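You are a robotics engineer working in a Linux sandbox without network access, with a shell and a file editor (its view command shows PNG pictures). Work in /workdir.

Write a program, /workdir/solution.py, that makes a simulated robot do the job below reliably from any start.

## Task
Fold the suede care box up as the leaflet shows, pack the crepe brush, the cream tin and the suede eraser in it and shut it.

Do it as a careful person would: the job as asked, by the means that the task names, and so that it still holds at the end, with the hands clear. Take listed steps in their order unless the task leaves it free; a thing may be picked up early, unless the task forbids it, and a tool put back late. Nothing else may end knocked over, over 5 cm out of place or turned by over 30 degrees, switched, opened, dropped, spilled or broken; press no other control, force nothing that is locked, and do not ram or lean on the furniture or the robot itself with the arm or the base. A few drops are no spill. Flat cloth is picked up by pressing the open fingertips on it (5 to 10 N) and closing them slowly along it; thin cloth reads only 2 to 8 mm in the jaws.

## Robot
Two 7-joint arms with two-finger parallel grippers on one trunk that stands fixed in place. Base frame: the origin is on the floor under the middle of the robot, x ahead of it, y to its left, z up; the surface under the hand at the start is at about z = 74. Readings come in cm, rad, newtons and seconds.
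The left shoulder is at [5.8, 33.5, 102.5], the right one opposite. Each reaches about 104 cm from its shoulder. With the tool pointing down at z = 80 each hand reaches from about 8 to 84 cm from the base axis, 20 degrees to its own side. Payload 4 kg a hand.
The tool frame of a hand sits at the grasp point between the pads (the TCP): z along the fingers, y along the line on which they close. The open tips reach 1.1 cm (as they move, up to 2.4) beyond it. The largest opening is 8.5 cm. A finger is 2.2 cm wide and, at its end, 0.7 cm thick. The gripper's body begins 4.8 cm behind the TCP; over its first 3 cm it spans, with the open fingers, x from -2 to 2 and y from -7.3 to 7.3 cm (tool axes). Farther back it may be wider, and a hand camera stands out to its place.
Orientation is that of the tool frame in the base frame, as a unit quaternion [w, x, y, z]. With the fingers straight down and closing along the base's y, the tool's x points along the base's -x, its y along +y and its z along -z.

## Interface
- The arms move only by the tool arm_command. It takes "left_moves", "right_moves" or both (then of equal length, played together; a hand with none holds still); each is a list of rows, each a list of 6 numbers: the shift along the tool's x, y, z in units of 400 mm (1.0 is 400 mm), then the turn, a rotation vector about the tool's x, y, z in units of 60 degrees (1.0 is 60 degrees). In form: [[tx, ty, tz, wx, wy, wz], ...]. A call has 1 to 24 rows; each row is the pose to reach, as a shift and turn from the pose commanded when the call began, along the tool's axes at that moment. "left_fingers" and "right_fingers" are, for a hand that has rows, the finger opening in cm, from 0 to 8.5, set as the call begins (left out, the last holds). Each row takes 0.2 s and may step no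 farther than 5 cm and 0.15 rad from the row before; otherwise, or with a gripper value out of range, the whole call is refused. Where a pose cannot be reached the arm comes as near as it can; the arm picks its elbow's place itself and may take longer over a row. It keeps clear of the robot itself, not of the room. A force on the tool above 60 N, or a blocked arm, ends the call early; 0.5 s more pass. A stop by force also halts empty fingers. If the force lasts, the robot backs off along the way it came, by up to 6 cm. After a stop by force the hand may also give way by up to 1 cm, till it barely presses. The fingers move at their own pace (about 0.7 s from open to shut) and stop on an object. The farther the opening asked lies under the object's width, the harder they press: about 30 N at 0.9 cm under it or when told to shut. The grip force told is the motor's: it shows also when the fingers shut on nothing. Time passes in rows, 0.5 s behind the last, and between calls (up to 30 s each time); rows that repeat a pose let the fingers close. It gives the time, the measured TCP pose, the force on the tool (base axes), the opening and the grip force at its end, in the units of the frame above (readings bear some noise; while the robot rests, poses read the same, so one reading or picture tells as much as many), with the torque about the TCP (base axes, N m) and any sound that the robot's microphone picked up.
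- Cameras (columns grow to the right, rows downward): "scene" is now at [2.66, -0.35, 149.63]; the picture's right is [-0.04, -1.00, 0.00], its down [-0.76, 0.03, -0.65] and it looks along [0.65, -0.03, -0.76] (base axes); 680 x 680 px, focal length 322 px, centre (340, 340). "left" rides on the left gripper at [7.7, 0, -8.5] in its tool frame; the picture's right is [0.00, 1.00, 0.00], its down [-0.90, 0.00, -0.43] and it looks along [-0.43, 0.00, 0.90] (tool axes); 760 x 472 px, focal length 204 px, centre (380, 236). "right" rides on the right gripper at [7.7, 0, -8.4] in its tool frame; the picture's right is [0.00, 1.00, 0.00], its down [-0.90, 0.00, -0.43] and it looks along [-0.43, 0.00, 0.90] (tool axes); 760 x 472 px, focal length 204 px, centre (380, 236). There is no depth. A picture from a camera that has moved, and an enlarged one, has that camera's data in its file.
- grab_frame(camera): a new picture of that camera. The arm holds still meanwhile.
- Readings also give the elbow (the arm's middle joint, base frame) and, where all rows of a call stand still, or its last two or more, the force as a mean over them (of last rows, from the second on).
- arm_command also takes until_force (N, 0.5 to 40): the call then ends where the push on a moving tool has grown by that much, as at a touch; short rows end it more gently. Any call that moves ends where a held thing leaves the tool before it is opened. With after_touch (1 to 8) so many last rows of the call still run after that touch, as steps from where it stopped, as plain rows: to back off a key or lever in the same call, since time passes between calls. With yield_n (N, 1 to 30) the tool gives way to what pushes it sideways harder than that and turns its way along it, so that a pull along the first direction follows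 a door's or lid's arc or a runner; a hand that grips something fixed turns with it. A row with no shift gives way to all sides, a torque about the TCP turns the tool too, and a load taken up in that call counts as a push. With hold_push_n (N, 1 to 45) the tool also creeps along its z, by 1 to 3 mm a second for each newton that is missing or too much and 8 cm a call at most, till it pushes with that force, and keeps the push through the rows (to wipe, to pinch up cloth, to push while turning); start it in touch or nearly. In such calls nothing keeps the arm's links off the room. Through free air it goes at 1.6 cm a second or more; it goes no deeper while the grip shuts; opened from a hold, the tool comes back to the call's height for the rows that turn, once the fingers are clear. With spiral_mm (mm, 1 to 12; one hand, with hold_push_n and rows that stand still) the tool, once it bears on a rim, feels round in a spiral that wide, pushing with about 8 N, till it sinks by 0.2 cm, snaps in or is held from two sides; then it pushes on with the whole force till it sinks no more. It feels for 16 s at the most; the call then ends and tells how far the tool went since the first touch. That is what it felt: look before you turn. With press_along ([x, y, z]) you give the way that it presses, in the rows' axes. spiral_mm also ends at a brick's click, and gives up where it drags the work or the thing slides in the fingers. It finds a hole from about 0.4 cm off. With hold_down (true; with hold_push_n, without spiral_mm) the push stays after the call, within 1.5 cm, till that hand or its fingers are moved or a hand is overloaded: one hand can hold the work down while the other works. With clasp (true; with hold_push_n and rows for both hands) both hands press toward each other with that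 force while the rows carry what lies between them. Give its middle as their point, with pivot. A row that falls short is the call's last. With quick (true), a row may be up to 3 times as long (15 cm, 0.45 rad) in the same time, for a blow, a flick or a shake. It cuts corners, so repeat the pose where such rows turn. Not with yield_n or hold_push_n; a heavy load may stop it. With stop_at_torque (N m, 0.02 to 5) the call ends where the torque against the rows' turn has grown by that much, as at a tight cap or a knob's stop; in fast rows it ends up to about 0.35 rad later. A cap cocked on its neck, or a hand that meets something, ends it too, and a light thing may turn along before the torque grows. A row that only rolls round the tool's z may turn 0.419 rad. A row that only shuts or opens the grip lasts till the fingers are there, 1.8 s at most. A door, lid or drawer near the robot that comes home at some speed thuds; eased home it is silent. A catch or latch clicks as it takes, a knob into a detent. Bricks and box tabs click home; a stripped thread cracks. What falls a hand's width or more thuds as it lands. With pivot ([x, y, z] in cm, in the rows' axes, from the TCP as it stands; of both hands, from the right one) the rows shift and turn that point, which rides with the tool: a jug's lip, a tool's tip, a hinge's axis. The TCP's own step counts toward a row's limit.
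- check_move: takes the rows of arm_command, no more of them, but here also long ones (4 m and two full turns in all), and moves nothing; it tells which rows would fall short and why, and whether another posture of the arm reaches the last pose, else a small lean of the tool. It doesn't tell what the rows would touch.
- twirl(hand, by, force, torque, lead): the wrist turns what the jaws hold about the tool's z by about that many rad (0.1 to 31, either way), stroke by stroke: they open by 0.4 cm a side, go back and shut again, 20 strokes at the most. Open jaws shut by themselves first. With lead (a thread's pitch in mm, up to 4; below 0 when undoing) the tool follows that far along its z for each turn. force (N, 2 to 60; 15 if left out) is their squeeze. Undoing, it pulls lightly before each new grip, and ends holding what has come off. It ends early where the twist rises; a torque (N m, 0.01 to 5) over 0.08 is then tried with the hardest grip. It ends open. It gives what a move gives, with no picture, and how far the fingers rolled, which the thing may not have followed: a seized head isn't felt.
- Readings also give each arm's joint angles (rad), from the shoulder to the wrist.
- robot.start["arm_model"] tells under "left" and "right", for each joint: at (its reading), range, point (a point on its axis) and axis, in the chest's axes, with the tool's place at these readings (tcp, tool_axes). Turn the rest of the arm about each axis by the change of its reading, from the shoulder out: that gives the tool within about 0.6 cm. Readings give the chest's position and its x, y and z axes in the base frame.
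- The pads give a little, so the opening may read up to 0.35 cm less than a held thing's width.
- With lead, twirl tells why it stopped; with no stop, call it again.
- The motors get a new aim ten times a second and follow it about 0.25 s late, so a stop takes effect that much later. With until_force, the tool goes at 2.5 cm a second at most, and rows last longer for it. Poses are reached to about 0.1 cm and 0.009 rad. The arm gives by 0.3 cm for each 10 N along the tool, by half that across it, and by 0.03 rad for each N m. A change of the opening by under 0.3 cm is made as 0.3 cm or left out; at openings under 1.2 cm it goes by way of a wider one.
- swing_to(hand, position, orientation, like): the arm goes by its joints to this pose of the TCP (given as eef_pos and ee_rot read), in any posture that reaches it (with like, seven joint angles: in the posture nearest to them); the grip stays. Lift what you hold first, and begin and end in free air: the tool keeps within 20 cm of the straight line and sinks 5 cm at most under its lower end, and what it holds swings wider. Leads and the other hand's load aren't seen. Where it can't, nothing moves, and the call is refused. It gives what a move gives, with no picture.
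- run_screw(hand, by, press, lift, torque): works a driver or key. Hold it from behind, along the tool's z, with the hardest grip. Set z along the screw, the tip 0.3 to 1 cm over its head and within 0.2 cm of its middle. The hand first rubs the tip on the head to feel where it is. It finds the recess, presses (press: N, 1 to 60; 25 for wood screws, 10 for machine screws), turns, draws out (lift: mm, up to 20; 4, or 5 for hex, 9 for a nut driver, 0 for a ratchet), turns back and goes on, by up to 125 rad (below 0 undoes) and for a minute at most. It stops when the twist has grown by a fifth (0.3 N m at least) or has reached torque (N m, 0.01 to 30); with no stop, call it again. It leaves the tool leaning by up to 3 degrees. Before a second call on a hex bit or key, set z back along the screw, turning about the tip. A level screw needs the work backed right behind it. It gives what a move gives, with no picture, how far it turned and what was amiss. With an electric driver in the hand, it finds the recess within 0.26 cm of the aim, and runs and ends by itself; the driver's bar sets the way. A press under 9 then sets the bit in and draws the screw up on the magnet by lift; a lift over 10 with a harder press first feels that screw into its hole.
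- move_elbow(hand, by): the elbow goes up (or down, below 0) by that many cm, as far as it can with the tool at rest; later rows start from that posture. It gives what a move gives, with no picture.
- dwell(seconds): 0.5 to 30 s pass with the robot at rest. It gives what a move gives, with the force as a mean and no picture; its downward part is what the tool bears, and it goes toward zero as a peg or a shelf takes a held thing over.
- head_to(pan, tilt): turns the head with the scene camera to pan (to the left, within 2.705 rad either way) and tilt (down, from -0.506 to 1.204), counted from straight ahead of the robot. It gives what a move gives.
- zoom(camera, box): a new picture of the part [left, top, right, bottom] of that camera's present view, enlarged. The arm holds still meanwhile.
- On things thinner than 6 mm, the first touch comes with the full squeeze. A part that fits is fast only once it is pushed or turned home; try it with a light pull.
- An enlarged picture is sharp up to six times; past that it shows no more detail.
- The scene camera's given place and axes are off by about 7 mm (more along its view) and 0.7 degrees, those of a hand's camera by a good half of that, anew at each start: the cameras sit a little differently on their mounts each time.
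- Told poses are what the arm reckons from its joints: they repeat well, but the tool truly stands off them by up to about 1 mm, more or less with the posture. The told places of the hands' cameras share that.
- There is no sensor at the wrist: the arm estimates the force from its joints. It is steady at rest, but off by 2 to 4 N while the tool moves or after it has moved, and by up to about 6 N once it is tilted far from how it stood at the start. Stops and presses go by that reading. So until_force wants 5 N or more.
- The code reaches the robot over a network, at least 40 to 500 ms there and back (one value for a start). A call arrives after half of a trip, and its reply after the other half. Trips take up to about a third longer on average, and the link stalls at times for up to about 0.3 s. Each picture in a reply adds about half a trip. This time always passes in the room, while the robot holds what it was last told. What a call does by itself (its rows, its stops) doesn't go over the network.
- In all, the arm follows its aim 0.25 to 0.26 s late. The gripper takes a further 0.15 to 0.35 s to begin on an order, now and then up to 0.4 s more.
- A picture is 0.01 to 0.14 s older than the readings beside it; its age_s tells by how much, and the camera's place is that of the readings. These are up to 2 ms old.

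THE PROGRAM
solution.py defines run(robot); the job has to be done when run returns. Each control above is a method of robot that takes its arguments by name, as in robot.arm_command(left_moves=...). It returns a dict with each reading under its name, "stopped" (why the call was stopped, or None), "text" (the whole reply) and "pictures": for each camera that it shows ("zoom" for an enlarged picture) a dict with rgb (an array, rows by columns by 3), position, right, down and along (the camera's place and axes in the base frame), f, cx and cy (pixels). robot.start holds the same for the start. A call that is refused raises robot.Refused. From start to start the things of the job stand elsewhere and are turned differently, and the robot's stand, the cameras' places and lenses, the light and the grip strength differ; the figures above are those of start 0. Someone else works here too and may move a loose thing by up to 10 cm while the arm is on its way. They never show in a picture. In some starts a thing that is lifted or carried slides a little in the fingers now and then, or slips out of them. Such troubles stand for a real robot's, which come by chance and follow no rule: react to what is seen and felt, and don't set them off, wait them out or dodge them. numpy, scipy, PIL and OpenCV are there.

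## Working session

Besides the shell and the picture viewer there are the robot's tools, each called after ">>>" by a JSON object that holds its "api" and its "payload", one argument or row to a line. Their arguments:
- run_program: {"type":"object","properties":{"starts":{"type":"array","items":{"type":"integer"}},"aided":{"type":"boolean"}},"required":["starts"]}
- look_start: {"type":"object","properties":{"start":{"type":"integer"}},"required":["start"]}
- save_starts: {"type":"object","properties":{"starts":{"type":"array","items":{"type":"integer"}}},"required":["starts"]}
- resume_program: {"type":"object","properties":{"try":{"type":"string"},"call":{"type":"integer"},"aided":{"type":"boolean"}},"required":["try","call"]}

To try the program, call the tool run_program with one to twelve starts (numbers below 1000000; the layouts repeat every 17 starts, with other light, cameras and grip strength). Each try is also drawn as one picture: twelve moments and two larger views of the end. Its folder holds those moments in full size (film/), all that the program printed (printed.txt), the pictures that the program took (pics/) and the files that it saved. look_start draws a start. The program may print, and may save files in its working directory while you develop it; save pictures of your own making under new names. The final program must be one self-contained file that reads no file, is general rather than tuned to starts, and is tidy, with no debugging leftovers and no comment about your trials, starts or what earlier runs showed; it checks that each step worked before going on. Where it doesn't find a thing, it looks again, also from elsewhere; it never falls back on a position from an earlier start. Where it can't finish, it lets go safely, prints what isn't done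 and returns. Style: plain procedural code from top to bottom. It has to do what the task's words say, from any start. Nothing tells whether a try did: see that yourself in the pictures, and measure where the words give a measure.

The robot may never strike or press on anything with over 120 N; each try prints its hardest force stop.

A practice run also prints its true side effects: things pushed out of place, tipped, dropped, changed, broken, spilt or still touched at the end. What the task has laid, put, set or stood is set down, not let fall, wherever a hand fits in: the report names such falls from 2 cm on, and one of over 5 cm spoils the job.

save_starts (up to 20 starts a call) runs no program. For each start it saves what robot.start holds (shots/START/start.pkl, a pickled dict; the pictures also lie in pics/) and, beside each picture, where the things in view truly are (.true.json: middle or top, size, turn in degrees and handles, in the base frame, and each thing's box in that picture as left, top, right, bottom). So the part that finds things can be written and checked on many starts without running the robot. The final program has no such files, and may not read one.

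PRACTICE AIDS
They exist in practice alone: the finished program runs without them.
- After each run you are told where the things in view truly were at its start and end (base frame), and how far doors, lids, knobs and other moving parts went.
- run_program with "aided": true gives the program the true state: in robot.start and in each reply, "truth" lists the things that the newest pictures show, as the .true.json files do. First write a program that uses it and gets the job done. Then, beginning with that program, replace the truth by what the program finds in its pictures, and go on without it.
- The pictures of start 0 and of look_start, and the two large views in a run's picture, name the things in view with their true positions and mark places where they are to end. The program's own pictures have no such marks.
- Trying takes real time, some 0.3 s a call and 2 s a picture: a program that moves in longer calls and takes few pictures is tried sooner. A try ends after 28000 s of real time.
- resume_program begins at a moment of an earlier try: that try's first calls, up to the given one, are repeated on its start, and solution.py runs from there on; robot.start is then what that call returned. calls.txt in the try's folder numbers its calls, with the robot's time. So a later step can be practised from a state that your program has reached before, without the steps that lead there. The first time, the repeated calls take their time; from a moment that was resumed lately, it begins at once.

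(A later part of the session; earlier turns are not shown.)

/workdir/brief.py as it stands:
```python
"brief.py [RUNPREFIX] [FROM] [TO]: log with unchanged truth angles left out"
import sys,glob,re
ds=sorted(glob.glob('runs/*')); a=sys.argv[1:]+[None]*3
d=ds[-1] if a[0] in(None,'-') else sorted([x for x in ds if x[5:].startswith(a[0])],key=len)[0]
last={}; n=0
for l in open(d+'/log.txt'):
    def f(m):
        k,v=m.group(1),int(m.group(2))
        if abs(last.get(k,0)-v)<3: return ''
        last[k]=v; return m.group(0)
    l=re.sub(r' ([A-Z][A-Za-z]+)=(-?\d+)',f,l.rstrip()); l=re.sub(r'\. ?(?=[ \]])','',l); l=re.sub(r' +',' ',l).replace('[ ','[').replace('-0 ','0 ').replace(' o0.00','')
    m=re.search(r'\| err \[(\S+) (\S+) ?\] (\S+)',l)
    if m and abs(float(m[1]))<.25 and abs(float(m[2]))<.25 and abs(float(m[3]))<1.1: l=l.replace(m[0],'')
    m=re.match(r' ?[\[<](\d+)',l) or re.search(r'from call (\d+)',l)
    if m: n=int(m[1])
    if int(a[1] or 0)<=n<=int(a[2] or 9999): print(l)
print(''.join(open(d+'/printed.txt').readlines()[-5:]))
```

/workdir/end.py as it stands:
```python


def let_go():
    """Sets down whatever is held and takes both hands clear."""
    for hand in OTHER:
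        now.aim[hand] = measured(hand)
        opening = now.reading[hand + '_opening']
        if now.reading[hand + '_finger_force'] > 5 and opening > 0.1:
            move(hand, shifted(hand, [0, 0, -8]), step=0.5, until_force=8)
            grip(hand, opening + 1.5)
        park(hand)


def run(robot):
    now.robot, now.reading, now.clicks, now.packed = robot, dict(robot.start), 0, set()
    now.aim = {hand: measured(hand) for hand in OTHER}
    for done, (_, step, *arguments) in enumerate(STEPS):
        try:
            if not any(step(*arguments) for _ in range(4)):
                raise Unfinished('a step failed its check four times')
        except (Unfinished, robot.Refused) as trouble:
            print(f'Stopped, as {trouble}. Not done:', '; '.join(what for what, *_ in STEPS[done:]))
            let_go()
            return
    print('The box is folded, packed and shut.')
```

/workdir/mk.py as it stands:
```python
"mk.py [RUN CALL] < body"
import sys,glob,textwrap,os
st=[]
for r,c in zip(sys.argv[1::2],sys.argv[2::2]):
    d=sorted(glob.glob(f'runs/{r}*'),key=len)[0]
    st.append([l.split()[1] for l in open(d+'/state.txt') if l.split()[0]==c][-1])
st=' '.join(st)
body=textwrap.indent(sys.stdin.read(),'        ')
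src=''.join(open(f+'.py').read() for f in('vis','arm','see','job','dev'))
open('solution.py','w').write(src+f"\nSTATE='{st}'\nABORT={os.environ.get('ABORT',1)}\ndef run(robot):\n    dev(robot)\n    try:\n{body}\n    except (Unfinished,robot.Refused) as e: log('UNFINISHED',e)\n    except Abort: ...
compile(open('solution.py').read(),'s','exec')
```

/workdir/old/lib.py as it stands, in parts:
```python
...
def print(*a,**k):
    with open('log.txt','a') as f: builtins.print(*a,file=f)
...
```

>>> {"api": "resume_program", "payload": {
  "try": "073_start2081",
  "call": 224,
  "aided": true
}}

```text
start 2081: the program ran to its end; ended at 700 s after 57 calls; force stops 0; side effects: none; picture: runs/078_start2081/film.png
truly, at the start (base frame, cm): suede care box middle [64.2, -6.2, 74.1], turned 165.0 degrees; crepe brush middle [90.8, 24.3, 75.3], turned 52.0 degrees; suede care box inside top [64.1, -6.4, 74.3], turned 165.0 degrees; cream tin middle [77.8, 16.7, 75.1], turned 68.0 degrees; suede eraser middle [67.9, 20.6, 74.9], turned 151.0 degrees; suede care box right back ear middle [50.7, -13.1, 74.1], turned to 0.0 degrees (shut 90.0, open 0.0); suede care box right lid wing middle [49.1, -23.1, 74.1], turned to 0.0 degrees (shut 90.0, open 0.0); suede care box right side middle [53.3, -3.3, 74.1], turned to -0.0 degrees (shut 90.0, open 0.0); suede care box back wall middle [61.5, -16.1, 74.1], turned to -0.0 degrees (shut 90.0, open 0.0); suede care box lid middle [58.9, -25.4, 74.1], turned to -0.0 degrees (shut 90.0, open 0.0); suede care box right front ear middle [56.0, 6.6, 74.1], turned to -0.0 degrees (shut 90.0, open 0.0); suede care box lid flap middle [56.5, -34.3, 74.1], turned to 0.0 degrees (shut 90.0, open 0.0); suede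 care box front wall middle [66.8, 3.7, 74.1], turned to -0.0 degrees (shut 90.0, open 0.0); suede care box inner wall middle [68.4, 9.2, 74.1], turned to -0.0 degrees (shut 90.0, open 0.0); suede care box left back ear middle [72.3, -19.0, 74.1], turned to 0.0 degrees (shut 90.0, open 0.0); suede care box left lid wing middle [68.6, -28.4, 74.1], turned to 0.0 degrees (shut 90.0, open 0.0)
truly, at the end (base frame, cm): suede care box middle [57.3, -14.0, 74.2], turned -149.0 degrees; crepe brush middle [90.8, 24.3, 75.3], turned 52.0 degrees; suede care box inside top [57.4, -14.1, 74.3], turned -149.0 degrees; cream tin middle [77.8, 16.7, 75.1], turned 68.0 degrees; suede eraser middle [67.9, 20.6, 74.9], turned 151.0 degrees; suede care box right lid wing middle [59.1, -36.5, 74.2], turned to 0.4 degrees (shut 90.0, open 0.0); suede care box right back ear middle [56.4, -23.7, 76.6], turned to 78.6 degrees (shut 90.0, open 0.0); suede care box wall top middle [53.4, -7.7, 79.2], turned to 94.6 degrees (shut 90.0, open 0.0); suede care box front wall middle [53.3, -7.4, 76.7], turned to 89.5 degrees (shut 90.0, open 0.0); suede care box inner wall middle [53.6, -8.0, 76.7], turned to 84.5 degrees (shut 90.0, open 0.0); suede care box lid middle [67.6, -31.0, 74.1], turned to 0.0 degrees (shut 90.0, open 0.0); suede care box back wall middle [62.6, -22.7, 74.2], turned to -0.0 degrees (shut 90.0, open 0.0); suede care box right side middle [49.9, -18.4, 76.7], turned to 91.4 degrees (shut 90.0, open 0.0); suede care box right front ear middle [48.6, -10.6, 76.6], turned to 89.6 degrees (shut 90.0, open 0.0); suede care box left side middle [64.6, -9.5, 76.7], turned to 91.5 degrees (shut 90.0, open 0.0); suede care box lid flap middle [72.4, -38.9, 74.1], turned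 to 0.0 degrees (shut 90.0, open 0.0)
truly, parts that move: suede care box right back ear turns from 90 (shut) to 0 (open) degrees: 0 at the start, -27.4 to 134 on the way, 78.6 at the end; suede care box right lid wing turns from 90 (shut) to 0 (open) degrees: 0 at the start, 0 to 0.4 on the way, 0.4 at the end; suede care box right side turns from 90 (shut) to 0 (open) degrees: -0 at the start, -0 to 146 on the way, 91.4 at the end; suede care box back wall turns from 90 (shut) to 0 (open) degrees: -0 at the start, -0.8 to 0.3 on the way, -0 at the end; suede care box lid turns from 90 (shut) to 0 (open) degrees: -0 at the start, -1.3 to -0 on the way, 0 at the end; suede care box right front ear turns from 90 (shut) to 0 (open) degrees: -0 at the start, -27.4 to 143.5 on the way, 89.6 at the end; suede care box lid flap turns from 90 (shut) to 0 (open) degrees: 0 at the start, 0 to 0 on the way, 0 at the end; suede care box front wall turns from 90 (shut) to 0 (open) degrees: -0 at the start, -0 to 90.8 on the way, 89.5 at the end
```

```bash
cd /workdir && for d in $(ls runs | tail -3); do echo == $d; python3 brief.py $d | sed -E 's/\| err \[[^|]*\| / /' | tail -n +7 | cut -c1-130; done
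```

```text
== 076_start2047
[200] roll: WT=88  l [-1 5.7 4.1] F[0 5 4] o4.37
[201] roll: WT=97 IW=14  l [-1 5.9 3.4] F[-1 5 9] o4.07
[202] roll: IW=37  l [-0.9 6.1 2.3] F[1 6 9] o3.73
[203] roll: IW=53  l [-0.9 6.4 1.3] F[1 2 5] o3.15
[204] roll: FEL=90 FER=90 IW=62  l [-1 6.7 1.2] F[3 -1 4] o2.55
[205] roll: WT=92 IW=69  l [-0.9 6.8 1.2] F[3 -10 -4] o2.37
[206] roll: WT=78 IW=91  l [-1 7.3 1.4] F[3 -7 -6] o1.79
[207] pinched: WT=71 IW=109  l [-1 7.6 1.5] F[0 -1 -2] o0.97
 <209> heard: click, click
[209] pinched: WT=80 IW=100  l [-1 7.6 1.6] F[1 0 -1] o0.99
[210] open: | err [0.5 0.2] -1.2
[216] seat: WT=94 IW=85  l [0 7.1 5.3] F[1 0 22]
[222] look 0.99 d[0.3 0.2 0.2] front=88 top=82 inner=98 ls=89 rs=91 lfe=90 rfe=90: | err [0.1 0.2] -1.4
True

== 077_start2047
[244] roll:  l [-1 5.9 4.4] F[2 3 -3] o4.49
[245] roll: WT=43 IW=61  l [-1 5.7 3.9] F[0 4 2] o4.49
 <246> stopped in row 2 (left hand): the held thing left the tool; the commanded pose is now the measured one
[247] roll: WT=56 IW=74  l [-0.9 5.9 2.8] F[1 1 1] o3.91
[248] roll: WT=63 IW=82  l [-1 6 1.7] F[1 1 3] o3.56
[249] roll: WT=68 IW=89  l [-1 6.3 1] F[3 -1 2] o2.92
[250] roll: IW=96  l [-1 6.7 0.8] F[1 -3 1] o2.44
[251] roll: IW=104  l [-1.1 7.2 1.1] F[1 -3 -3] o1.91
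[252] roll: IW=109  l [-1 7.4 1.4] F[0 -4 -4] o1.52
[253] pinched: WT=72  l [-1 7.4 1.4] F[3 -6 -2] o0.97
[255] pinched:  l [-1 7.4 1.4] F[3 -1 -0] o0.97
 <261> heard: click, click
[264] loaded: WT=81 IW=98  l [2 7.6 1.5] F[1 -1 -1] o2.12 | r [-4.6 7.6 6] F[2 0 11]
[265] pinched:  l [2 7.6 1.5] F[1 -2 -2] o0.97
[267] pinched:  l [2 7.6 1.5] F[2 1 -1] o0.97
[271] open: | err [0.3 0.2] 0.9
[278] seat: SL=90 SR=90 WT=94 IW=85  l [0 7 5.3] F[0 2 38]
[284] look 1.00 d[0.2 0.2 2.4] front=89 top=82 inner=98 ls=89 rs=91 lfe=90 rfe=90: | err [0.1 0.2] -1.5
True

== 078_start2081
[244] roll:  | l [-1 5.8 4.6] F[0 5 -3] o4.45
[245] roll:  | l [-0.9 5.6 4] F[-1 4 1] o4.45
[246] roll:  | l [-1 5.8 3] F[-2 4 1] o4.04
[247] roll:  | l [-1 6 1.8] F[-2 7 3] o3.72
[248] roll:  | l [-1 6.4 1] F[-2 2 0] o3.04
[249] roll:  | l [-1 6.8 1] F[-2 0 -1] o2.44
[250] roll:  | l [-1 7.3 1.3] F[-2 1 -0] o1.85
[251] roll:  | l [-1 7.6 1.6] F[-1 3 -1] o1.44
[252] pinched: IW=89  | l [-1 7.4 1.6] F[0 -2 -2] o0.96
[254] pinched: WT=91  | l [-1 7.4 1.6] F[-2 -1 0] o0.96
[261] loaded:  | l [2 7.6 1.6] F[-2 1 1] o2.12 | r [-4.6 7.6 5.9] F[-2 0 16]
[262] pinched:  | l [2 7.5 1.6] F[-2 -1 -1] o0.96
[264] pinched:  | l [2 7.6 1.5] F[-1 1 -0] o0.96
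[268] open: IW=86 
[275] seat: WT=94  | l [0 7.1 5.3] F[-1 2 37]
[281] look 1.00 d[0.1 0.2 1.4] front=88 top=82 inner=98 ls=89 rs=92 lfe=90 rfe=90: 
True
```

```bash
cd /workdir && cp vis.py arm.py see.py job.py end.py old/v8/ && python3 final.py && cp solution.py old/v8/solution_final.py && ABORT=0 python3 mk.py <<< "steps()"; python3 -c "print([s%17 for s in (2047,2078,2016,2067,2091,2032,2020,2089,2061,2003,2024,2050)])"
```

```text
1104 lines; longest 120 []
[7, 4, 10, 10, 0, 9, 14, 15, 4, 14, 1, 10]
```

>>> {"api": "run_program", "payload": {
  "starts": [2047,2078,2016,2067,2091,2032,2020,2089,2061,2003,2024,2025],
  "aided": true
}}

```text
start 2047: the program ran to its end; ended at 1268 s after 472 calls; force stops 0; side effects: none; picture: runs/079_start2047/film.png
truly, at the start (base frame, cm): suede care box middle [64.2, -6.2, 74.1], turned 165.0 degrees; crepe brush middle [90.8, 24.3, 75.3], turned 52.0 degrees; suede care box inside top [64.1, -6.4, 74.3], turned 165.0 degrees; cream tin middle [77.8, 16.7, 75.1], turned 68.0 degrees; suede eraser middle [67.9, 20.6, 74.9], turned 151.0 degrees; suede care box right back ear middle [50.7, -13.1, 74.1], turned to 0.0 degrees (shut 90.0, open 0.0); suede care box right lid wing middle [49.0, -23.1, 74.1], turned to 0.0 degrees (shut 90.0, open 0.0); suede care box right side middle [53.3, -3.3, 74.1], turned to -0.0 degrees (shut 90.0, open 0.0); suede care box right front ear middle [56.0, 6.6, 74.1], turned to -0.0 degrees (shut 90.0, open 0.0); suede care box back wall middle [61.5, -16.1, 74.1], turned to -0.0 degrees (shut 90.0, open 0.0); suede care box lid middle [58.9, -25.5, 74.1], turned to -0.0 degrees (shut 90.0, open 0.0); suede care box inner wall middle [68.4, 9.2, 74.1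], turned to -0.0 degrees (shut 90.0, open 0.0); suede care box lid flap middle [56.5, -34.4, 74.1], turned to 0.0 degrees (shut 90.0, open 0.0); suede care box wall top middle [67.6, 6.4, 74.1], turned to -0.0 degrees (shut 90.0, open 0.0); suede care box front wall middle [66.8, 3.6, 74.1], turned to -0.0 degrees (shut 90.0, open 0.0); suede care box left lid wing middle [68.6, -28.4, 74.1], turned to 0.0 degrees (shut 90.0, open 0.0)
truly, at the end (base frame, cm): suede care box middle [61.7, -10.8, 74.1], turned 155.0 degrees; suede eraser middle [59.1, -8.0, 75.2], turned 154.0 degrees; pincushion middle [64.0, -71.0, 75.5], turned -90.0 degrees
truly, parts that move: suede care box right back ear turns from 90 (shut) to 0 (open) degrees: 0 at the start, -27.6 to 160.3 on the way, 90 at the end; suede care box right lid wing turns from 90 (shut) to 0 (open) degrees: 0 at the start, 0 to 155.6 on the way, 93.1 at the end; suede care box right side turns from 90 (shut) to 0 (open) degrees: -0 at the start, -0 to 146 on the way, 91 at the end; suede care box right front ear turns from 90 (shut) to 0 (open) degrees: -0 at the start, -27.6 to 142.4 on the way, 89.6 at the end; suede care box back wall turns from 90 (shut) to 0 (open) degrees: -0 at the start, -1.4 to 90.5 on the way, 87.7 at the end; suede care box lid turns from 90 (shut) to 0 (open) degrees: -0 at the start, -1.4 to 94.3 on the way, 94.3 at the end; suede care box inner wall turns from 90 (shut) to 0 (open) degrees: -0 at the start, -0 to 109.3 on the way, 85.3 at the end; suede care box lid flap turns from 90 (shut) to 0 (open) degrees: 0 at the start, 0 to 117.5 on the way, 85.4 at the end

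start 2078: the program ran to its end; ended at 1397 s after 501 calls; force stops 0; side effects: none; picture: runs/079_start2078/film.png
truly, at the start (base frame, cm): suede care box middle [62.0, -8.6, 74.1], turned 157.0 degrees; crepe brush middle [89.0, 11.2, 75.3], turned 163.0 degrees; suede care box inside top [62.0, -8.8, 74.3], turned 157.0 degrees; cream tin middle [68.3, 25.2, 75.1], turned 178.0 degrees; suede eraser middle [54.0, 20.5, 74.9], turned 46.0 degrees; suede care box right back ear middle [47.7, -13.6, 74.1], turned to 0.0 degrees (shut 90.0, open 0.0); suede care box right side middle [51.7, -4.2, 74.1], turned to -0.0 degrees (shut 90.0, open 0.0); suede care box right lid wing middle [44.7, -23.2, 74.1], turned to 0.0 degrees (shut 90.0, open 0.0); suede care box back wall middle [58.0, -18.0, 74.1], turned to -0.0 degrees (shut 90.0, open 0.0); suede care box lid middle [54.2, -26.9, 74.1], turned to -0.0 degrees (shut 90.0, open 0.0); suede care box right front ear middle [55.8, 5.2, 74.1], turned to -0.0 degrees (shut 90.0, open 0.0); suede care box front wall middle [66.1, 0.8, 74.1], turned to -0.0 degrees (shut 90.0, open 0.0); suede care box lid flap middle [50.5, -35.4, 74.1], turned to 0.0 degrees (shut 90.0, open 0.0); suede care box wall top middle [67.2, 3.4, 74.1], turned to -0.0 degrees (shut 90.0, open 0.0); suede care box left back ear middle [68.3, -22.4, 74.1], turned to 0.0 degrees (shut 90.0, open 0.0); suede care box left side middle [72.3, -13.0, 74.1], turned to -0.0 degrees (shut 90.0, open 0.0)
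truly, at the end (base frame, cm): suede care box middle [61.3, -11.0, 74.1], turned 155.0 degrees; suede eraser middle [58.5, -8.4, 75.2], turned -25.0 degrees
truly, parts that move: suede care box right back ear turns from 90 (shut) to 0 (open) degrees: 0 at the start, -27.9 to 156.7 on the way, 90.1 at the end; suede care box right side turns from 90 (shut) to 0 (open) degrees: -0 at the start, -0 to 146.8 on the way, 90.1 at the end; suede care box right lid wing turns from 90 (shut) to 0 (open) degrees: 0 at the start, 0 to 159 on the way, 95.3 at the end; suede care box back wall turns from 90 (shut) to 0 (open) degrees: -0 at the start, -1.3 to 90.6 on the way, 87.8 at the end; suede care box lid turns from 90 (shut) to 0 (open) degrees: -0 at the start, -1.4 to 94.5 on the way, 94.5 at the end; suede care box right front ear turns from 90 (shut) to 0 (open) degrees: -0 at the start, -27.9 to 141.3 on the way, 89.6 at the end; suede care box front wall turns from 90 (shut) to 0 (open) degrees: -0 at the start, -0 to 91 on the way, 89.5 at the end; suede care box lid flap turns from 90 (shut) to 0 (open) degrees: 0 at the start, 0 to 117.8 on the way, 85.3 at the end

start 2016: the program ran to its end; ended at 1519 s after 506 calls; force stops 0; side effects: none; picture: runs/079_start2016/film.png
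truly, at the start (base frame, cm): suede care box middle [64.3, -10.5, 74.1], turned 169.0 degrees; crepe brush middle [50.1, 14.1, 75.3], turned 157.0 degrees; suede care box inside top [64.3, -10.6, 74.3], turned 169.0 degrees; cream tin middle [64.6, 15.4, 75.1], turned 18.0 degrees; suede eraser middle [55.8, 27.2, 74.9], turned 47.0 degrees; suede care box right side middle [53.3, -8.3, 74.1], turned to -0.0 degrees (shut 90.0, open 0.0); suede care box right back ear middle [51.4, -18.3, 74.1], turned to 0.0 degrees (shut 90.0, open 0.0); suede care box right front ear middle [55.3, 1.7, 74.1], turned to -0.0 degrees (shut 90.0, open 0.0); suede care box right lid wing middle [50.5, -28.4, 74.1], turned to 0.0 degrees (shut 90.0, open 0.0); suede care box back wall middle [62.3, -20.5, 74.1], turned to -0.0 degrees (shut 90.0, open 0.0); suede care box inner wall middle [67.4, 5.2, 74.1], turned to -0.0 degrees (shut 90.0, open 0.0); suede care box front wall middle [66.3, -0.4, 74.1], turned to -0.0 degrees (shut 90.0, open 0.0); suede care box wall top middle [66.8, 2.4, 74.1], turned to -0.0 degrees (shut 90.0, open 0.0); suede care box lid middle [60.5, -30.0, 74.1], turned to 0.0 degrees (shut 90.0, open 0.0)
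truly, at the end (base frame, cm): suede care box middle [56.5, -10.8, 74.1], turned 155.0 degrees; suede eraser middle [54.0, -8.2, 75.2], turned -25.0 degrees; pincushion middle [59.0, -76.0, 75.5], turned -90.0 degrees
truly, parts that move: suede care box right side turns from 90 (shut) to 0 (open) degrees: -0 at the start, -0 to 146.6 on the way, 91.2 at the end; suede care box right back ear turns from 90 (shut) to 0 (open) degrees: 0 at the start, -27.9 to 156.7 on the way, 90.1 at the end; suede care box right front ear turns from 90 (shut) to 0 (open) degrees: -0 at the start, -27.9 to 143.3 on the way, 89.6 at the end; suede care box right lid wing turns from 90 (shut) to 0 (open) degrees: 0 at the start, 0 to 158.6 on the way, 95 at the end; suede care box back wall turns from 90 (shut) to 0 (open) degrees: -0 at the start, -0.8 to 90.6 on the way, 87.7 at the end; suede care box inner wall turns from 90 (shut) to 0 (open) degrees: -0 at the start, -0 to 109.7 on the way, 85.4 at the end; suede care box front wall turns from 90 (shut) to 0 (open) degrees: -0 at the start, -0 to 90.7 on the way, 89.5 at the end; suede care box wall top turns from 90 (shut) to 0 (open) degrees: -0 at the start, -0 to 98.6 on the way, 93.8 at the end

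start 2067: the program ran to its end; ended at 1263 s after 480 calls; force stops 0; side effects: none; picture: runs/079_start2067/film.png
truly, at the start (base frame, cm): suede care box middle [64.3, -10.4, 74.1], turned 169.0 degrees; crepe brush middle [50.1, 14.1, 75.3], turned 157.0 degrees; suede care box inside top [64.3, -10.6, 74.3], turned 169.0 degrees; cream tin middle [64.6, 15.4, 75.1], turned 18.0 degrees; suede eraser middle [55.8, 27.2, 74.9], turned 47.0 degrees; suede care box right front ear middle [55.3, 1.8, 74.1], turned to -0.0 degrees (shut 90.0, open 0.0); suede care box right back ear middle [51.4, -18.3, 74.1], turned to 0.0 degrees (shut 90.0, open 0.0); suede care box right side middle [53.3, -8.3, 74.1], turned to -0.0 degrees (shut 90.0, open 0.0); suede care box inner wall middle [67.4, 5.2, 74.1], turned to -0.0 degrees (shut 90.0, open 0.0); suede care box wall top middle [66.8, 2.4, 74.1], turned to -0.0 degrees (shut 90.0, open 0.0); suede care box right lid wing middle [50.5, -28.4, 74.1], turned to 0.0 degrees (shut 90.0, open 0.0); suede care box front wall middle [66.3, -0.4, 74.1], turned to -0.0 degrees (shut 90.0, open 0.0); suede care box back wall middle [62.3, -20.5, 74.1], turned to -0.0 degrees (shut 90.0, open 0.0); suede care box lid middle [60.5, -30.0, 74.1], turned to 0.0 degrees (shut 90.0, open 0.0)
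truly, at the end (base frame, cm): suede care box middle [56.5, -10.9, 74.1], turned 155.0 degrees; suede eraser middle [53.6, -8.3, 75.2], turned -26.0 degrees; pincushion middle [59.0, -76.0, 75.5], turned -90.0 degrees
truly, parts that move: suede care box right front ear turns from 90 (shut) to 0 (open) degrees: -0 at the start, -27.9 to 143.9 on the way, 89.6 at the end; suede care box right back ear turns from 90 (shut) to 0 (open) degrees: 0 at the start, -27.9 to 156.2 on the way, 90.1 at the end; suede care box right side turns from 90 (shut) to 0 (open) degrees: -0 at the start, -0 to 146.8 on the way, 90.7 at the end; suede care box inner wall turns from 90 (shut) to 0 (open) degrees: -0 at the start, -0 to 109.8 on the way, 85.2 at the end; suede care box wall top turns from 90 (shut) to 0 (open) degrees: -0 at the start, -0 to 98.3 on the way, 93.9 at the end; suede care box right lid wing turns from 90 (shut) to 0 (open) degrees: 0 at the start, 0 to 155.9 on the way, 93.3 at the end; suede care box front wall turns from 90 (shut) to 0 (open) degrees: -0 at the start, -0 to 90.5 on the way, 89.5 at the end; suede care box back wall turns from 90 (shut) to 0 (open) degrees: -0 at the start, -1 to 90.5 on the way, 87.7 at the end

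start 2091: the program ran to its end; ended at 1328 s after 480 calls; force stops 0; side effects: none; picture: runs/079_start2091/film.png
truly, at the start (base frame, cm): suede care box middle [64.2, -14.8, 74.1], turned 179.0 degrees; crepe brush middle [79.6, 18.8, 75.3], turned 26.0 degrees; suede care box inside top [64.2, -15.0, 74.3], turned 179.0 degrees; cream tin middle [74.6, 9.2, 75.1], turned 177.0 degrees; suede eraser middle [63.7, 20.9, 74.9], turned -138.0 degrees; suede care box right side middle [52.9, -14.7, 74.1], turned to -0.0 degrees (shut 90.0, open 0.0); suede care box right front ear middle [53.1, -4.4, 74.1], turned to -0.0 degrees (shut 90.0, open 0.0); suede care box right back ear middle [52.8, -24.9, 74.1], turned to 0.0 degrees (shut 90.0, open 0.0); suede care box inner wall middle [64.4, 1.1, 74.1], turned to -0.0 degrees (shut 90.0, open 0.0); suede care box wall top middle [64.3, -1.7, 74.1], turned to -0.0 degrees (shut 90.0, open 0.0); suede care box front wall middle [64.3, -4.6, 74.1], turned to -0.0 degrees (shut 90.0, open 0.0); suede care box back wall middle [64.0, -25.1, 74.1], turned to -0.0 degrees (shut 90.0, open 0.0); suede care box right lid wing middle [53.8, -34.9, 74.1], turned to 0.0 degrees (shut 90.0, open 0.0); suede care box lid middle [63.9, -34.8, 74.1], turned to 0.0 degrees (shut 90.0, open 0.0); suede care box left side middle [75.4, -15.0, 74.1], turned to -0.0 degrees (shut 90.0, open 0.0); suede care box left front ear middle [75.5, -4.7, 74.1], turned to -0.0 degrees (shut 90.0, open 0.0)
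truly, at the end (base frame, cm): suede care box middle [56.7, -10.9, 74.1], turned 155.0 degrees; suede eraser middle [53.9, -8.2, 75.2], turned 155.0 degrees
truly, parts that move: suede care box right side turns from 90 (shut) to 0 (open) degrees: -0 at the start, -0 to 146.8 on the way, 90.5 at the end; suede care box right front ear turns from 90 (shut) to 0 (open) degrees: -0 at the start, -27.9 to 141 on the way, 89.6 at the end; suede care box right back ear turns from 90 (shut) to 0 (open) degrees: 0 at the start, -27.9 to 155.4 on the way, 90.7 at the end; suede care box inner wall turns from 90 (shut) to 0 (open) degrees: -0 at the start, -0 to 108.8 on the way, 85.3 at the end; suede care box wall top turns from 90 (shut) to 0 (open) degrees: -0 at the start, -0 to 98.4 on the way, 93.9 at the end; suede care box front wall turns from 90 (shut) to 0 (open) degrees: -0 at the start, -0 to 90.7 on the way, 89.5 at the end; suede care box back wall turns from 90 (shut) to 0 (open) degrees: -0 at the start, -0.6 to 90.5 on the way, 87.7 at the end; suede care box right lid wing turns from 90 (shut) to 0 (open) degrees: 0 at the start, 0 to 155.1 on the way, 92.8 at the end

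start 2032: the program ran to its end; ended at 1313 s after 496 calls; force stops 0; side effects: none; picture: runs/079_start2032/film.png
truly, at the start (base frame, cm): suede care box middle [61.3, -15.5, 74.1], turned -178.0 degrees; crepe brush middle [83.7, 2.4, 75.3], turned 105.0 degrees; suede care box inside top [61.3, -15.6, 74.3], turned -178.0 degrees; cream tin middle [69.4, 25.9, 75.1], turned 131.0 degrees; suede eraser middle [53.1, 18.9, 74.9], turned -159.0 degrees; suede care box right side middle [50.1, -15.8, 74.1], turned to -0.0 degrees (shut 90.0, open 0.0); suede care box right back ear middle [50.5, -26.0, 74.1], turned to 0.0 degrees (shut 90.0, open 0.0); suede care box right front ear middle [49.8, -5.6, 74.1], turned to -0.0 degrees (shut 90.0, open 0.0); suede care box back wall middle [61.7, -25.7, 74.1], turned to -0.0 degrees (shut 90.0, open 0.0); suede care box front wall middle [61.0, -5.3, 74.1], turned to -0.0 degrees (shut 90.0, open 0.0); suede care box wall top middle [60.9, -2.4, 74.1], turned to -0.0 degrees (shut 90.0, open 0.0); suede care box inner wall middle [60.8, 0.5, 74.1], turned to -0.0 degrees (shut 90.0, open 0.0); suede care box right lid wing middle [51.8, -36.0, 74.1], turned to 0.0 degrees (shut 90.0, open 0.0); suede care box left side middle [72.5, -15.1, 74.1], turned to -0.0 degrees (shut 90.0, open 0.0); suede care box lid middle [62.0, -35.4, 74.1], turned to 0.0 degrees (shut 90.0, open 0.0); suede care box left back ear middle [72.8, -25.3, 74.1], turned to 0.0 degrees (shut 90.0, open 0.0)
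truly, at the end (base frame, cm): suede care box middle [56.5, -14.3, 74.1], turned 155.0 degrees; suede eraser middle [54.0, -11.8, 75.2], turned 155.0 degrees; suede care box back wall middle [53.2, -21.4, 76.7], turned to 87.7 degrees (shut 90.0, open 0.0); suede care box right back ear middle [48.2, -18.5, 76.7], turned to 90.8 degrees (shut 90.0, open 0.0)
truly, parts that move: suede care box right side turns from 90 (shut) to 0 (open) degrees: -0 at the start, -0 to 146.7 on the way, 90.4 at the end; suede care box right back ear turns from 90 (shut) to 0 (open) degrees: 0 at the start, -27.9 to 153.5 on the way, 90.8 at the end; suede care box right front ear turns from 90 (shut) to 0 (open) degrees: -0 at the start, -27.9 to 141.2 on the way, 89.6 at the end; suede care box back wall turns from 90 (shut) to 0 (open) degrees: -0 at the start, -0.4 to 90.5 on the way, 87.7 at the end; suede care box front wall turns from 90 (shut) to 0 (open) degrees: -0 at the start, -0 to 90.8 on the way, 89.5 at the end; suede care box wall top turns from 90 (shut) to 0 (open) degrees: -0 at the start, -0 to 98.3 on the way, 93.8 at the end; suede care box inner wall turns from 90 (shut) to 0 (open) degrees: -0 at the start, -0 to 109.9 on the way, 85.4 at the end; suede care box right lid wing turns from 90 (shut) to 0 (open) degrees: 0 at the start, 0 to 157.5 on the way, 94.3 at the end

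start 2020: the program ran to its end; ended at 1378 s after 512 calls; force stops 0; side effects: none; picture: runs/079_start2020/film.png
truly, at the start (base frame, cm): suede care box middle [65.0, -18.1, 74.1], turned 148.0 degrees; crepe brush middle [71.6, 14.4, 75.3], turned -38.0 degrees; suede care box inside top [64.9, -18.2, 74.3], turned 148.0 degrees; cream tin middle [81.4, 21.9, 75.1], turned 7.0 degrees; suede eraser middle [53.3, 25.4, 74.9], turned 104.0 degrees; suede care box right back ear middle [50.1, -20.8, 74.1], turned to 0.0 degrees (shut 90.0, open 0.0); suede care box right lid wing middle [45.7, -30.0, 74.1], turned to 0.0 degrees (shut 90.0, open 0.0); suede care box back wall middle [59.6, -26.8, 74.1], turned to -0.0 degrees (shut 90.0, open 0.0); suede care box lid middle [54.5, -35.0, 74.1], turned to 0.0 degrees (shut 90.0, open 0.0); suede care box right side middle [55.5, -12.2, 74.1], turned to -0.0 degrees (shut 90.0, open 0.0); suede care box lid flap middle [49.6, -42.9, 74.1], turned to 0.0 degrees (shut 90.0, open 0.0); suede care box left lid wing middle [63.0, -40.6, 74.1], turned to 0.0 degrees (shut 90.0, open 0.0); suede care box left back ear middle [69.2, -32.6, 74.1], turned to 0.0 degrees (shut 90.0, open 0.0); suede care box right front ear middle [60.9, -3.5, 74.1], turned to -0.0 degrees (shut 90.0, open 0.0); suede care box left side middle [74.5, -24.0, 74.1], turned to -0.0 degrees (shut 90.0, open 0.0); suede care box front wall middle [70.4, -9.4, 74.1], turned to -0.0 degrees (shut 90.0, open 0.0)
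truly, at the end (base frame, cm): suede care box middle [57.2, -10.8, 74.1], turned 155.0 degrees; suede eraser middle [54.2, -8.0, 75.2], turned 155.0 degrees
truly, parts that move: suede care box right back ear turns from 90 (shut) to 0 (open) degrees: 0 at the start, -27.9 to 156.1 on the way, 87.9 at the end; suede care box right lid wing turns from 90 (shut) to 0 (open) degrees: 0 at the start, 0 to 159.1 on the way, 95.3 at the end; suede care box back wall turns from 90 (shut) to 0 (open) degrees: -0 at the start, -0.8 to 90.5 on the way, 87.7 at the end; suede care box lid turns from 90 (shut) to 0 (open) degrees: 0 at the start, -0.8 to 94.1 on the way, 94.1 at the end; suede care box right side turns from 90 (shut) to 0 (open) degrees: -0 at the start, -0 to 146.7 on the way, 91.1 at the end; suede care box lid flap turns from 90 (shut) to 0 (open) degrees: 0 at the start, 0 to 115 on the way, 85.6 at the end; suede care box left lid wing turns from 90 (shut) to 0 (open) degrees: 0 at the start, 0 to 162.6 on the way, 97.5 at the end; suede care box left back ear turns from 90 (shut) to 0 (open) degrees: 0 at the start, -37 to 154.7 on the way, 89.8 at the end

start 2089: the program ran to its end; ended at 1332 s after 495 calls; force stops 0; side effects: none; picture: runs/079_start2089/film.png
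truly, at the start (base frame, cm): suede care box middle [64.7, -24.3, 74.1], turned 175.0 degrees; crepe brush middle [89.2, 15.3, 75.3], turned -110.0 degrees; suede care box inside top [64.7, -24.5, 74.3], turned 175.0 degrees; cream tin middle [65.9, -0.6, 75.1], turned 88.0 degrees; suede eraser middle [60.2, 8.5, 74.9], turned -31.0 degrees; suede care box right side middle [53.5, -23.3, 74.1], turned to -0.0 degrees (shut 90.0, open 0.0); suede care box right front ear middle [54.4, -13.1, 74.1], turned to -0.0 degrees (shut 90.0, open 0.0); suede care box right back ear middle [52.6, -33.5, 74.1], turned to 0.0 degrees (shut 90.0, open 0.0); suede care box front wall middle [65.6, -14.2, 74.1], turned to -0.0 degrees (shut 90.0, open 0.0); suede care box back wall middle [63.8, -34.5, 74.1], turned to -0.0 degrees (shut 90.0, open 0.0); suede care box wall top middle [65.9, -11.3, 74.1], turned to -0.0 degrees (shut 90.0, open 0.0); suede care box inner wall middle [66.1, -8.4, 74.1], turned to -0.0 degrees (shut 90.0, open 0.0); suede care box right lid wing middle [52.8, -43.6, 74.1], turned to 0.0 degrees (shut 90.0, open 0.0); suede care box lid middle [62.9, -44.2, 74.1], turned to 0.0 degrees (shut 90.0, open 0.0); suede care box left side middle [75.9, -25.3, 74.1], turned to -0.0 degrees (shut 90.0, open 0.0); suede care box left front ear middle [76.8, -15.1, 74.1], turned to -0.0 degrees (shut 90.0, open 0.0)
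truly, at the end (base frame, cm): suede care box middle [56.4, -18.2, 74.1], turned 155.0 degrees; suede eraser middle [53.4, -15.7, 75.2], turned -27.0 degrees; suede care box right back ear middle [48.1, -22.4, 76.7], turned to 90.1 degrees (shut 90.0, open 0.0); suede care box back wall middle [53.1, -25.3, 76.7], turned to 87.8 degrees (shut 90.0, open 0.0)
truly, parts that move: suede care box right side turns from 90 (shut) to 0 (open) degrees: -0 at the start, -0 to 145.5 on the way, 90.1 at the end; suede care box right front ear turns from 90 (shut) to 0 (open) degrees: -0 at the start, -26 to 140.7 on the way, 89.6 at the end; suede care box right back ear turns from 90 (shut) to 0 (open) degrees: 0 at the start, -25.9 to 153.1 on the way, 90.1 at the end; suede care box front wall turns from 90 (shut) to 0 (open) degrees: -0 at the start, -0 to 90.7 on the way, 89.5 at the end; suede care box back wall turns from 90 (shut) to 0 (open) degrees: -0 at the start, -0.8 to 90.5 on the way, 87.8 at the end; suede care box wall top turns from 90 (shut) to 0 (open) degrees: -0 at the start, -0 to 98.2 on the way, 93.8 at the end; suede care box inner wall turns from 90 (shut) to 0 (open) degrees: -0 at the start, -0 to 109.2 on the way, 85.3 at the end; suede care box right lid wing turns from 90 (shut) to 0 (open) degrees: 0 at the start, 0 to 156.4 on the way, 93.6 at the end

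start 2061: the program ran to its end; ended at 1335 s after 492 calls; force stops 0; side effects: none; picture: runs/079_start2061/film.png
truly, at the start (base frame, cm): suede care box middle [62.0, -8.6, 74.1], turned 157.0 degrees; crepe brush middle [89.0, 11.2, 75.3], turned 163.0 degrees; suede care box inside top [62.0, -8.8, 74.3], turned 157.0 degrees; cream tin middle [68.3, 25.2, 75.1], turned 178.0 degrees; suede eraser middle [54.0, 20.5, 74.9], turned 46.0 degrees; suede care box right back ear middle [47.7, -13.6, 74.1], turned to 0.0 degrees (shut 90.0, open 0.0); suede care box back wall middle [58.0, -18.0, 74.1], turned to -0.0 degrees (shut 90.0, open 0.0); suede care box right side middle [51.7, -4.2, 74.1], turned to -0.0 degrees (shut 90.0, open 0.0); suede care box right lid wing middle [44.7, -23.2, 74.1], turned to 0.0 degrees (shut 90.0, open 0.0); suede care box lid middle [54.2, -26.9, 74.1], turned to -0.0 degrees (shut 90.0, open 0.0); suede care box left back ear middle [68.3, -22.4, 74.1], turned to 0.0 degrees (shut 90.0, open 0.0); suede care box right front ear middle [55.8, 5.2, 74.1], turned to -0.0 degrees (shut 90.0, open 0.0); suede care box left side middle [72.3, -13.0, 74.1], turned to -0.0 degrees (shut 90.0, open 0.0); suede care box left lid wing middle [63.4, -31.2, 74.1], turned to 0.0 degrees (shut 90.0, open 0.0); suede care box front wall middle [66.1, 0.8, 74.1], turned to -0.0 degrees (shut 90.0, open 0.0); suede care box lid flap middle [50.5, -35.4, 74.1], turned to 0.0 degrees (shut 90.0, open 0.0)
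truly, at the end (base frame, cm): suede care box middle [61.3, -11.0, 74.1], turned 155.0 degrees; suede eraser middle [58.4, -8.4, 75.2], turned -25.0 degrees
truly, parts that move: suede care box right back ear turns from 90 (shut) to 0 (open) degrees: 0 at the start, -28.5 to 155.6 on the way, 90.1 at the end; suede care box back wall turns from 90 (shut) to 0 (open) degrees: -0 at the start, -1.4 to 90.5 on the way, 87.7 at the end; suede care box right side turns from 90 (shut) to 0 (open) degrees: -0 at the start, -0 to 146.9 on the way, 90.5 at the end; suede care box right lid wing turns from 90 (shut) to 0 (open) degrees: 0 at the start, 0 to 159.2 on the way, 95.4 at the end; suede care box lid turns from 90 (shut) to 0 (open) degrees: -0 at the start, -1.4 to 93.9 on the way, 93.9 at the end; suede care box left back ear turns from 90 (shut) to 0 (open) degrees: 0 at the start, -27.9 to 155.4 on the way, 91.9 at the end; suede care box right front ear turns from 90 (shut) to 0 (open) degrees: -0 at the start, -28.5 to 141.9 on the way, 89.6 at the end; suede care box left side turns from 90 (shut) to 0 (open) degrees: -0 at the start, -0 to 146.6 on the way, 89.7 at the end

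start 2003: the program ran to its end; ended at 1367 s after 494 calls; force stops 0; side effects: none; picture: runs/079_start2003/film.png
truly, at the start (base frame, cm): suede care box middle [65.0, -18.1, 74.1], turned 148.0 degrees; crepe brush middle [71.6, 14.4, 75.3], turned -38.0 degrees; suede care box inside top [64.9, -18.2, 74.3], turned 148.0 degrees; cream tin middle [81.4, 21.9, 75.1], turned 7.0 degrees; suede eraser middle [53.3, 25.4, 74.9], turned 104.0 degrees; suede care box right back ear middle [50.1, -20.8, 74.1], turned to 0.0 degrees (shut 90.0, open 0.0); suede care box right lid wing middle [45.7, -30.0, 74.1], turned to 0.0 degrees (shut 90.0, open 0.0); suede care box back wall middle [59.6, -26.8, 74.1], turned to -0.0 degrees (shut 90.0, open 0.0); suede care box lid middle [54.5, -35.0, 74.1], turned to 0.0 degrees (shut 90.0, open 0.0); suede care box right side middle [55.5, -12.2, 74.1], turned to -0.0 degrees (shut 90.0, open 0.0); suede care box lid flap middle [49.6, -42.9, 74.1], turned to 0.0 degrees (shut 90.0, open 0.0); suede care box left lid wing middle [63.0, -40.6, 74.1], turned to 0.0 degrees (shut 90.0, open 0.0); suede care box left back ear middle [69.2, -32.6, 74.1], turned to 0.0 degrees (shut 90.0, open 0.0); suede care box right front ear middle [60.9, -3.5, 74.1], turned to -0.0 degrees (shut 90.0, open 0.0); suede care box left side middle [74.5, -24.0, 74.1], turned to -0.0 degrees (shut 90.0, open 0.0); suede care box front wall middle [70.4, -9.4, 74.1], turned to -0.0 degrees (shut 90.0, open 0.0)
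truly, at the end (base frame, cm): suede care box middle [56.7, -10.7, 74.1], turned 155.0 degrees; suede eraser middle [53.6, -7.9, 75.2], turned 155.0 degrees
truly, parts that move: suede care box right back ear turns from 90 (shut) to 0 (open) degrees: 0 at the start, -31 to 155.8 on the way, 90.1 at the end; suede care box right lid wing turns from 90 (shut) to 0 (open) degrees: 0 at the start, 0 to 155.4 on the way, 93 at the end; suede care box back wall turns from 90 (shut) to 0 (open) degrees: -0 at the start, -0.6 to 90.5 on the way, 87.7 at the end; suede care box lid turns from 90 (shut) to 0 (open) degrees: 0 at the start, -0.8 to 94.3 on the way, 94.3 at the end; suede care box right side turns from 90 (shut) to 0 (open) degrees: -0 at the start, -0 to 147.4 on the way, 90.4 at the end; suede care box lid flap turns from 90 (shut) to 0 (open) degrees: 0 at the start, 0 to 116.2 on the way, 85.4 at the end; suede care box left lid wing turns from 90 (shut) to 0 (open) degrees: 0 at the start, 0 to 158.7 on the way, 95.1 at the end; suede care box left back ear turns from 90 (shut) to 0 (open) degrees: 0 at the start, -41.4 to 154.7 on the way, 89.9 at the end

start 2024: the program ran to its end; ended at 1279 s after 488 calls; force stops 0; side effects: none; picture: runs/079_start2024/film.png
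truly, at the start (base frame, cm): suede care box middle [62.3, -25.4, 74.1], turned 178.0 degrees; crepe brush middle [73.0, 2.0, 75.3], turned -142.0 degrees; suede care box inside top [62.3, -25.6, 74.3], turned 178.0 degrees; cream tin middle [87.2, 11.2, 75.1], turned -35.0 degrees; suede eraser middle [53.3, -1.1, 74.9], turned -130.0 degrees; suede care box right side middle [51.1, -25.0, 74.1], turned to -0.0 degrees (shut 90.0, open 0.0); suede care box right back ear middle [50.8, -35.2, 74.1], turned to 0.0 degrees (shut 90.0, open 0.0); suede care box right front ear middle [51.5, -14.8, 74.1], turned to -0.0 degrees (shut 90.0, open 0.0); suede care box back wall middle [62.0, -35.6, 74.1], turned to -0.0 degrees (shut 90.0, open 0.0); suede care box right lid wing middle [51.5, -45.3, 74.1], turned to 0.0 degrees (shut 90.0, open 0.0); suede care box front wall middle [62.7, -15.2, 74.1], turned to -0.0 degrees (shut 90.0, open 0.0); suede care box wall top middle [62.8, -12.3, 74.1], turned to -0.0 degrees (shut 90.0, open 0.0); suede care box lid middle [61.6, -45.3, 74.1], turned to 0.0 degrees (shut 90.0, open 0.0); suede care box inner wall middle [62.9, -9.5, 74.1], turned to -0.0 degrees (shut 90.0, open 0.0); suede care box left side middle [73.5, -25.8, 74.1], turned to -0.0 degrees (shut 90.0, open 0.0); suede care box left back ear middle [73.2, -36.0, 74.1], turned to 0.0 degrees (shut 90.0, open 0.0)
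truly, at the end (base frame, cm): suede care box middle [56.7, -23.2, 74.1], turned 155.0 degrees; crepe brush middle [54.6, -26.9, 75.6], turned 154.0 degrees; suede care box inside top [56.6, -23.4, 74.3], turned 155.0 degrees; cream tin middle [60.5, -22.6, 75.4], turned -21.0 degrees; suede eraser middle [53.5, -20.3, 75.2], turned -25.0 degrees; suede care box right back ear middle [48.4, -27.4, 76.7], turned to 89.9 degrees (shut 90.0, open 0.0); suede care box back wall middle [53.4, -30.3, 76.7], turned to 87.7 degrees (shut 90.0, open 0.0); suede care box lid middle [56.4, -23.8, 78.9], turned to 94.9 degrees (shut 90.0, open 0.0); suede care box right lid wing middle [49.2, -20.3, 77.0], turned to 95.5 degrees (shut 90.0, open 0.0); suede care box right side middle [48.8, -19.6, 76.7], turned to 90.5 degrees (shut 90.0, open 0.0)
truly, parts that move: suede care box right side turns from 90 (shut) to 0 (open) degrees: -0 at the start, -0 to 144.7 on the way, 90.5 at the end; suede care box right back ear turns from 90 (shut) to 0 (open) degrees: 0 at the start, -23.8 to 156.1 on the way, 89.9 at the end; suede care box right front ear turns from 90 (shut) to 0 (open) degrees: -0 at the start, -23.8 to 141.1 on the way, 89.6 at the end; suede care box back wall turns from 90 (shut) to 0 (open) degrees: -0 at the start, -1 to 90.5 on the way, 87.7 at the end; suede care box right lid wing turns from 90 (shut) to 0 (open) degrees: 0 at the start, 0 to 159.5 on the way, 95.5 at the end; suede care box front wall turns from 90 (shut) to 0 (open) degrees: -0 at the start, -0 to 90.9 on the way, 89.5 at the end; suede care box wall top turns from 90 (shut) to 0 (open) degrees: -0 at the start, -0 to 98.1 on the way, 93.8 at the end; suede care box lid turns from 90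 (shut) to 0 (open) degrees: 0 at the start, -0.9 to 94.9 on the way, 94.9 at the end

start 2025: the program ran to its end; ended at 1270 s after 474 calls; force stops 0; side effects: none; picture: runs/079_start2025/film.png
truly, at the start (base frame, cm): suede care box middle [63.0, -13.7, 74.1], turned -178.0 degrees; crepe brush middle [66.3, 24.7, 75.3], turned -1.0 degrees; suede care box inside top [63.0, -13.8, 74.3], turned -178.0 degrees; cream tin middle [63.1, 11.5, 75.1], turned 102.0 degrees; suede eraser middle [53.3, 9.9, 74.9], turned 9.0 degrees; suede care box right side middle [51.8, -14.0, 74.1], turned to -0.0 degrees (shut 90.0, open 0.0); suede care box right back ear middle [52.1, -24.2, 74.1], turned to 0.0 degrees (shut 90.0, open 0.0); suede care box right front ear middle [51.5, -3.7, 74.1], turned to -0.0 degrees (shut 90.0, open 0.0); suede care box back wall middle [63.3, -23.9, 74.1], turned to -0.0 degrees (shut 90.0, open 0.0); suede care box front wall middle [62.7, -3.4, 74.1], turned to -0.0 degrees (shut 90.0, open 0.0); suede care box wall top middle [62.6, -0.5, 74.1], turned to -0.0 degrees (shut 90.0, open 0.0); suede care box inner wall middle [62.5, 2.3, 74.1], turned to -0.0 degrees (shut 90.0, open 0.0); suede care box right lid wing middle [53.4, -34.2, 74.1], turned to 0.0 degrees (shut 90.0, open 0.0); suede care box left side middle [74.2, -13.3, 74.1], turned to -0.0 degrees (shut 90.0, open 0.0); suede care box lid middle [63.6, -33.6, 74.1], turned to 0.0 degrees (shut 90.0, open 0.0); suede care box left back ear middle [74.5, -23.5, 74.1], turned to 0.0 degrees (shut 90.0, open 0.0)
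truly, at the end (base frame, cm): suede care box middle [56.5, -12.1, 74.1], turned 155.0 degrees; crepe brush middle [54.5, -15.6, 75.6], turned -26.0 degrees; suede care box inside top [56.4, -12.2, 74.3], turned 155.0 degrees; cream tin middle [60.2, -11.6, 75.4], turned 125.0 degrees; suede eraser middle [53.8, -9.4, 75.2], turned -26.0 degrees; suede care box back wall middle [53.2, -19.1, 76.7], turned to 87.6 degrees (shut 90.0, open 0.0); suede care box right back ear middle [48.1, -16.2, 76.7], turned to 90.1 degrees (shut 90.0, open 0.0)
truly, parts that move: suede care box right side turns from 90 (shut) to 0 (open) degrees: -0 at the start, -0 to 146 on the way, 91 at the end; suede care box right back ear turns from 90 (shut) to 0 (open) degrees: 0 at the start, -27.4 to 155.3 on the way, 90.1 at the end; suede care box right front ear turns from 90 (shut) to 0 (open) degrees: -0 at the start, -27.4 to 140.5 on the way, 89.6 at the end; suede care box back wall turns from 90 (shut) to 0 (open) degrees: -0 at the start, -0.9 to 90.5 on the way, 87.6 at the end; suede care box front wall turns from 90 (shut) to 0 (open) degrees: -0 at the start, -0 to 90.8 on the way, 89.5 at the end; suede care box wall top turns from 90 (shut) to 0 (open) degrees: -0 at the start, -0 to 98.4 on the way, 93.6 at the end; suede care box inner wall turns from 90 (shut) to 0 (open) degrees: -0 at the start, -0 to 109.3 on the way, 85.5 at the end; suede care box right lid wing turns from 90 (shut) to 0 (open) degrees: 0 at the start, 0 to 157 on the way, 94 at the end
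```

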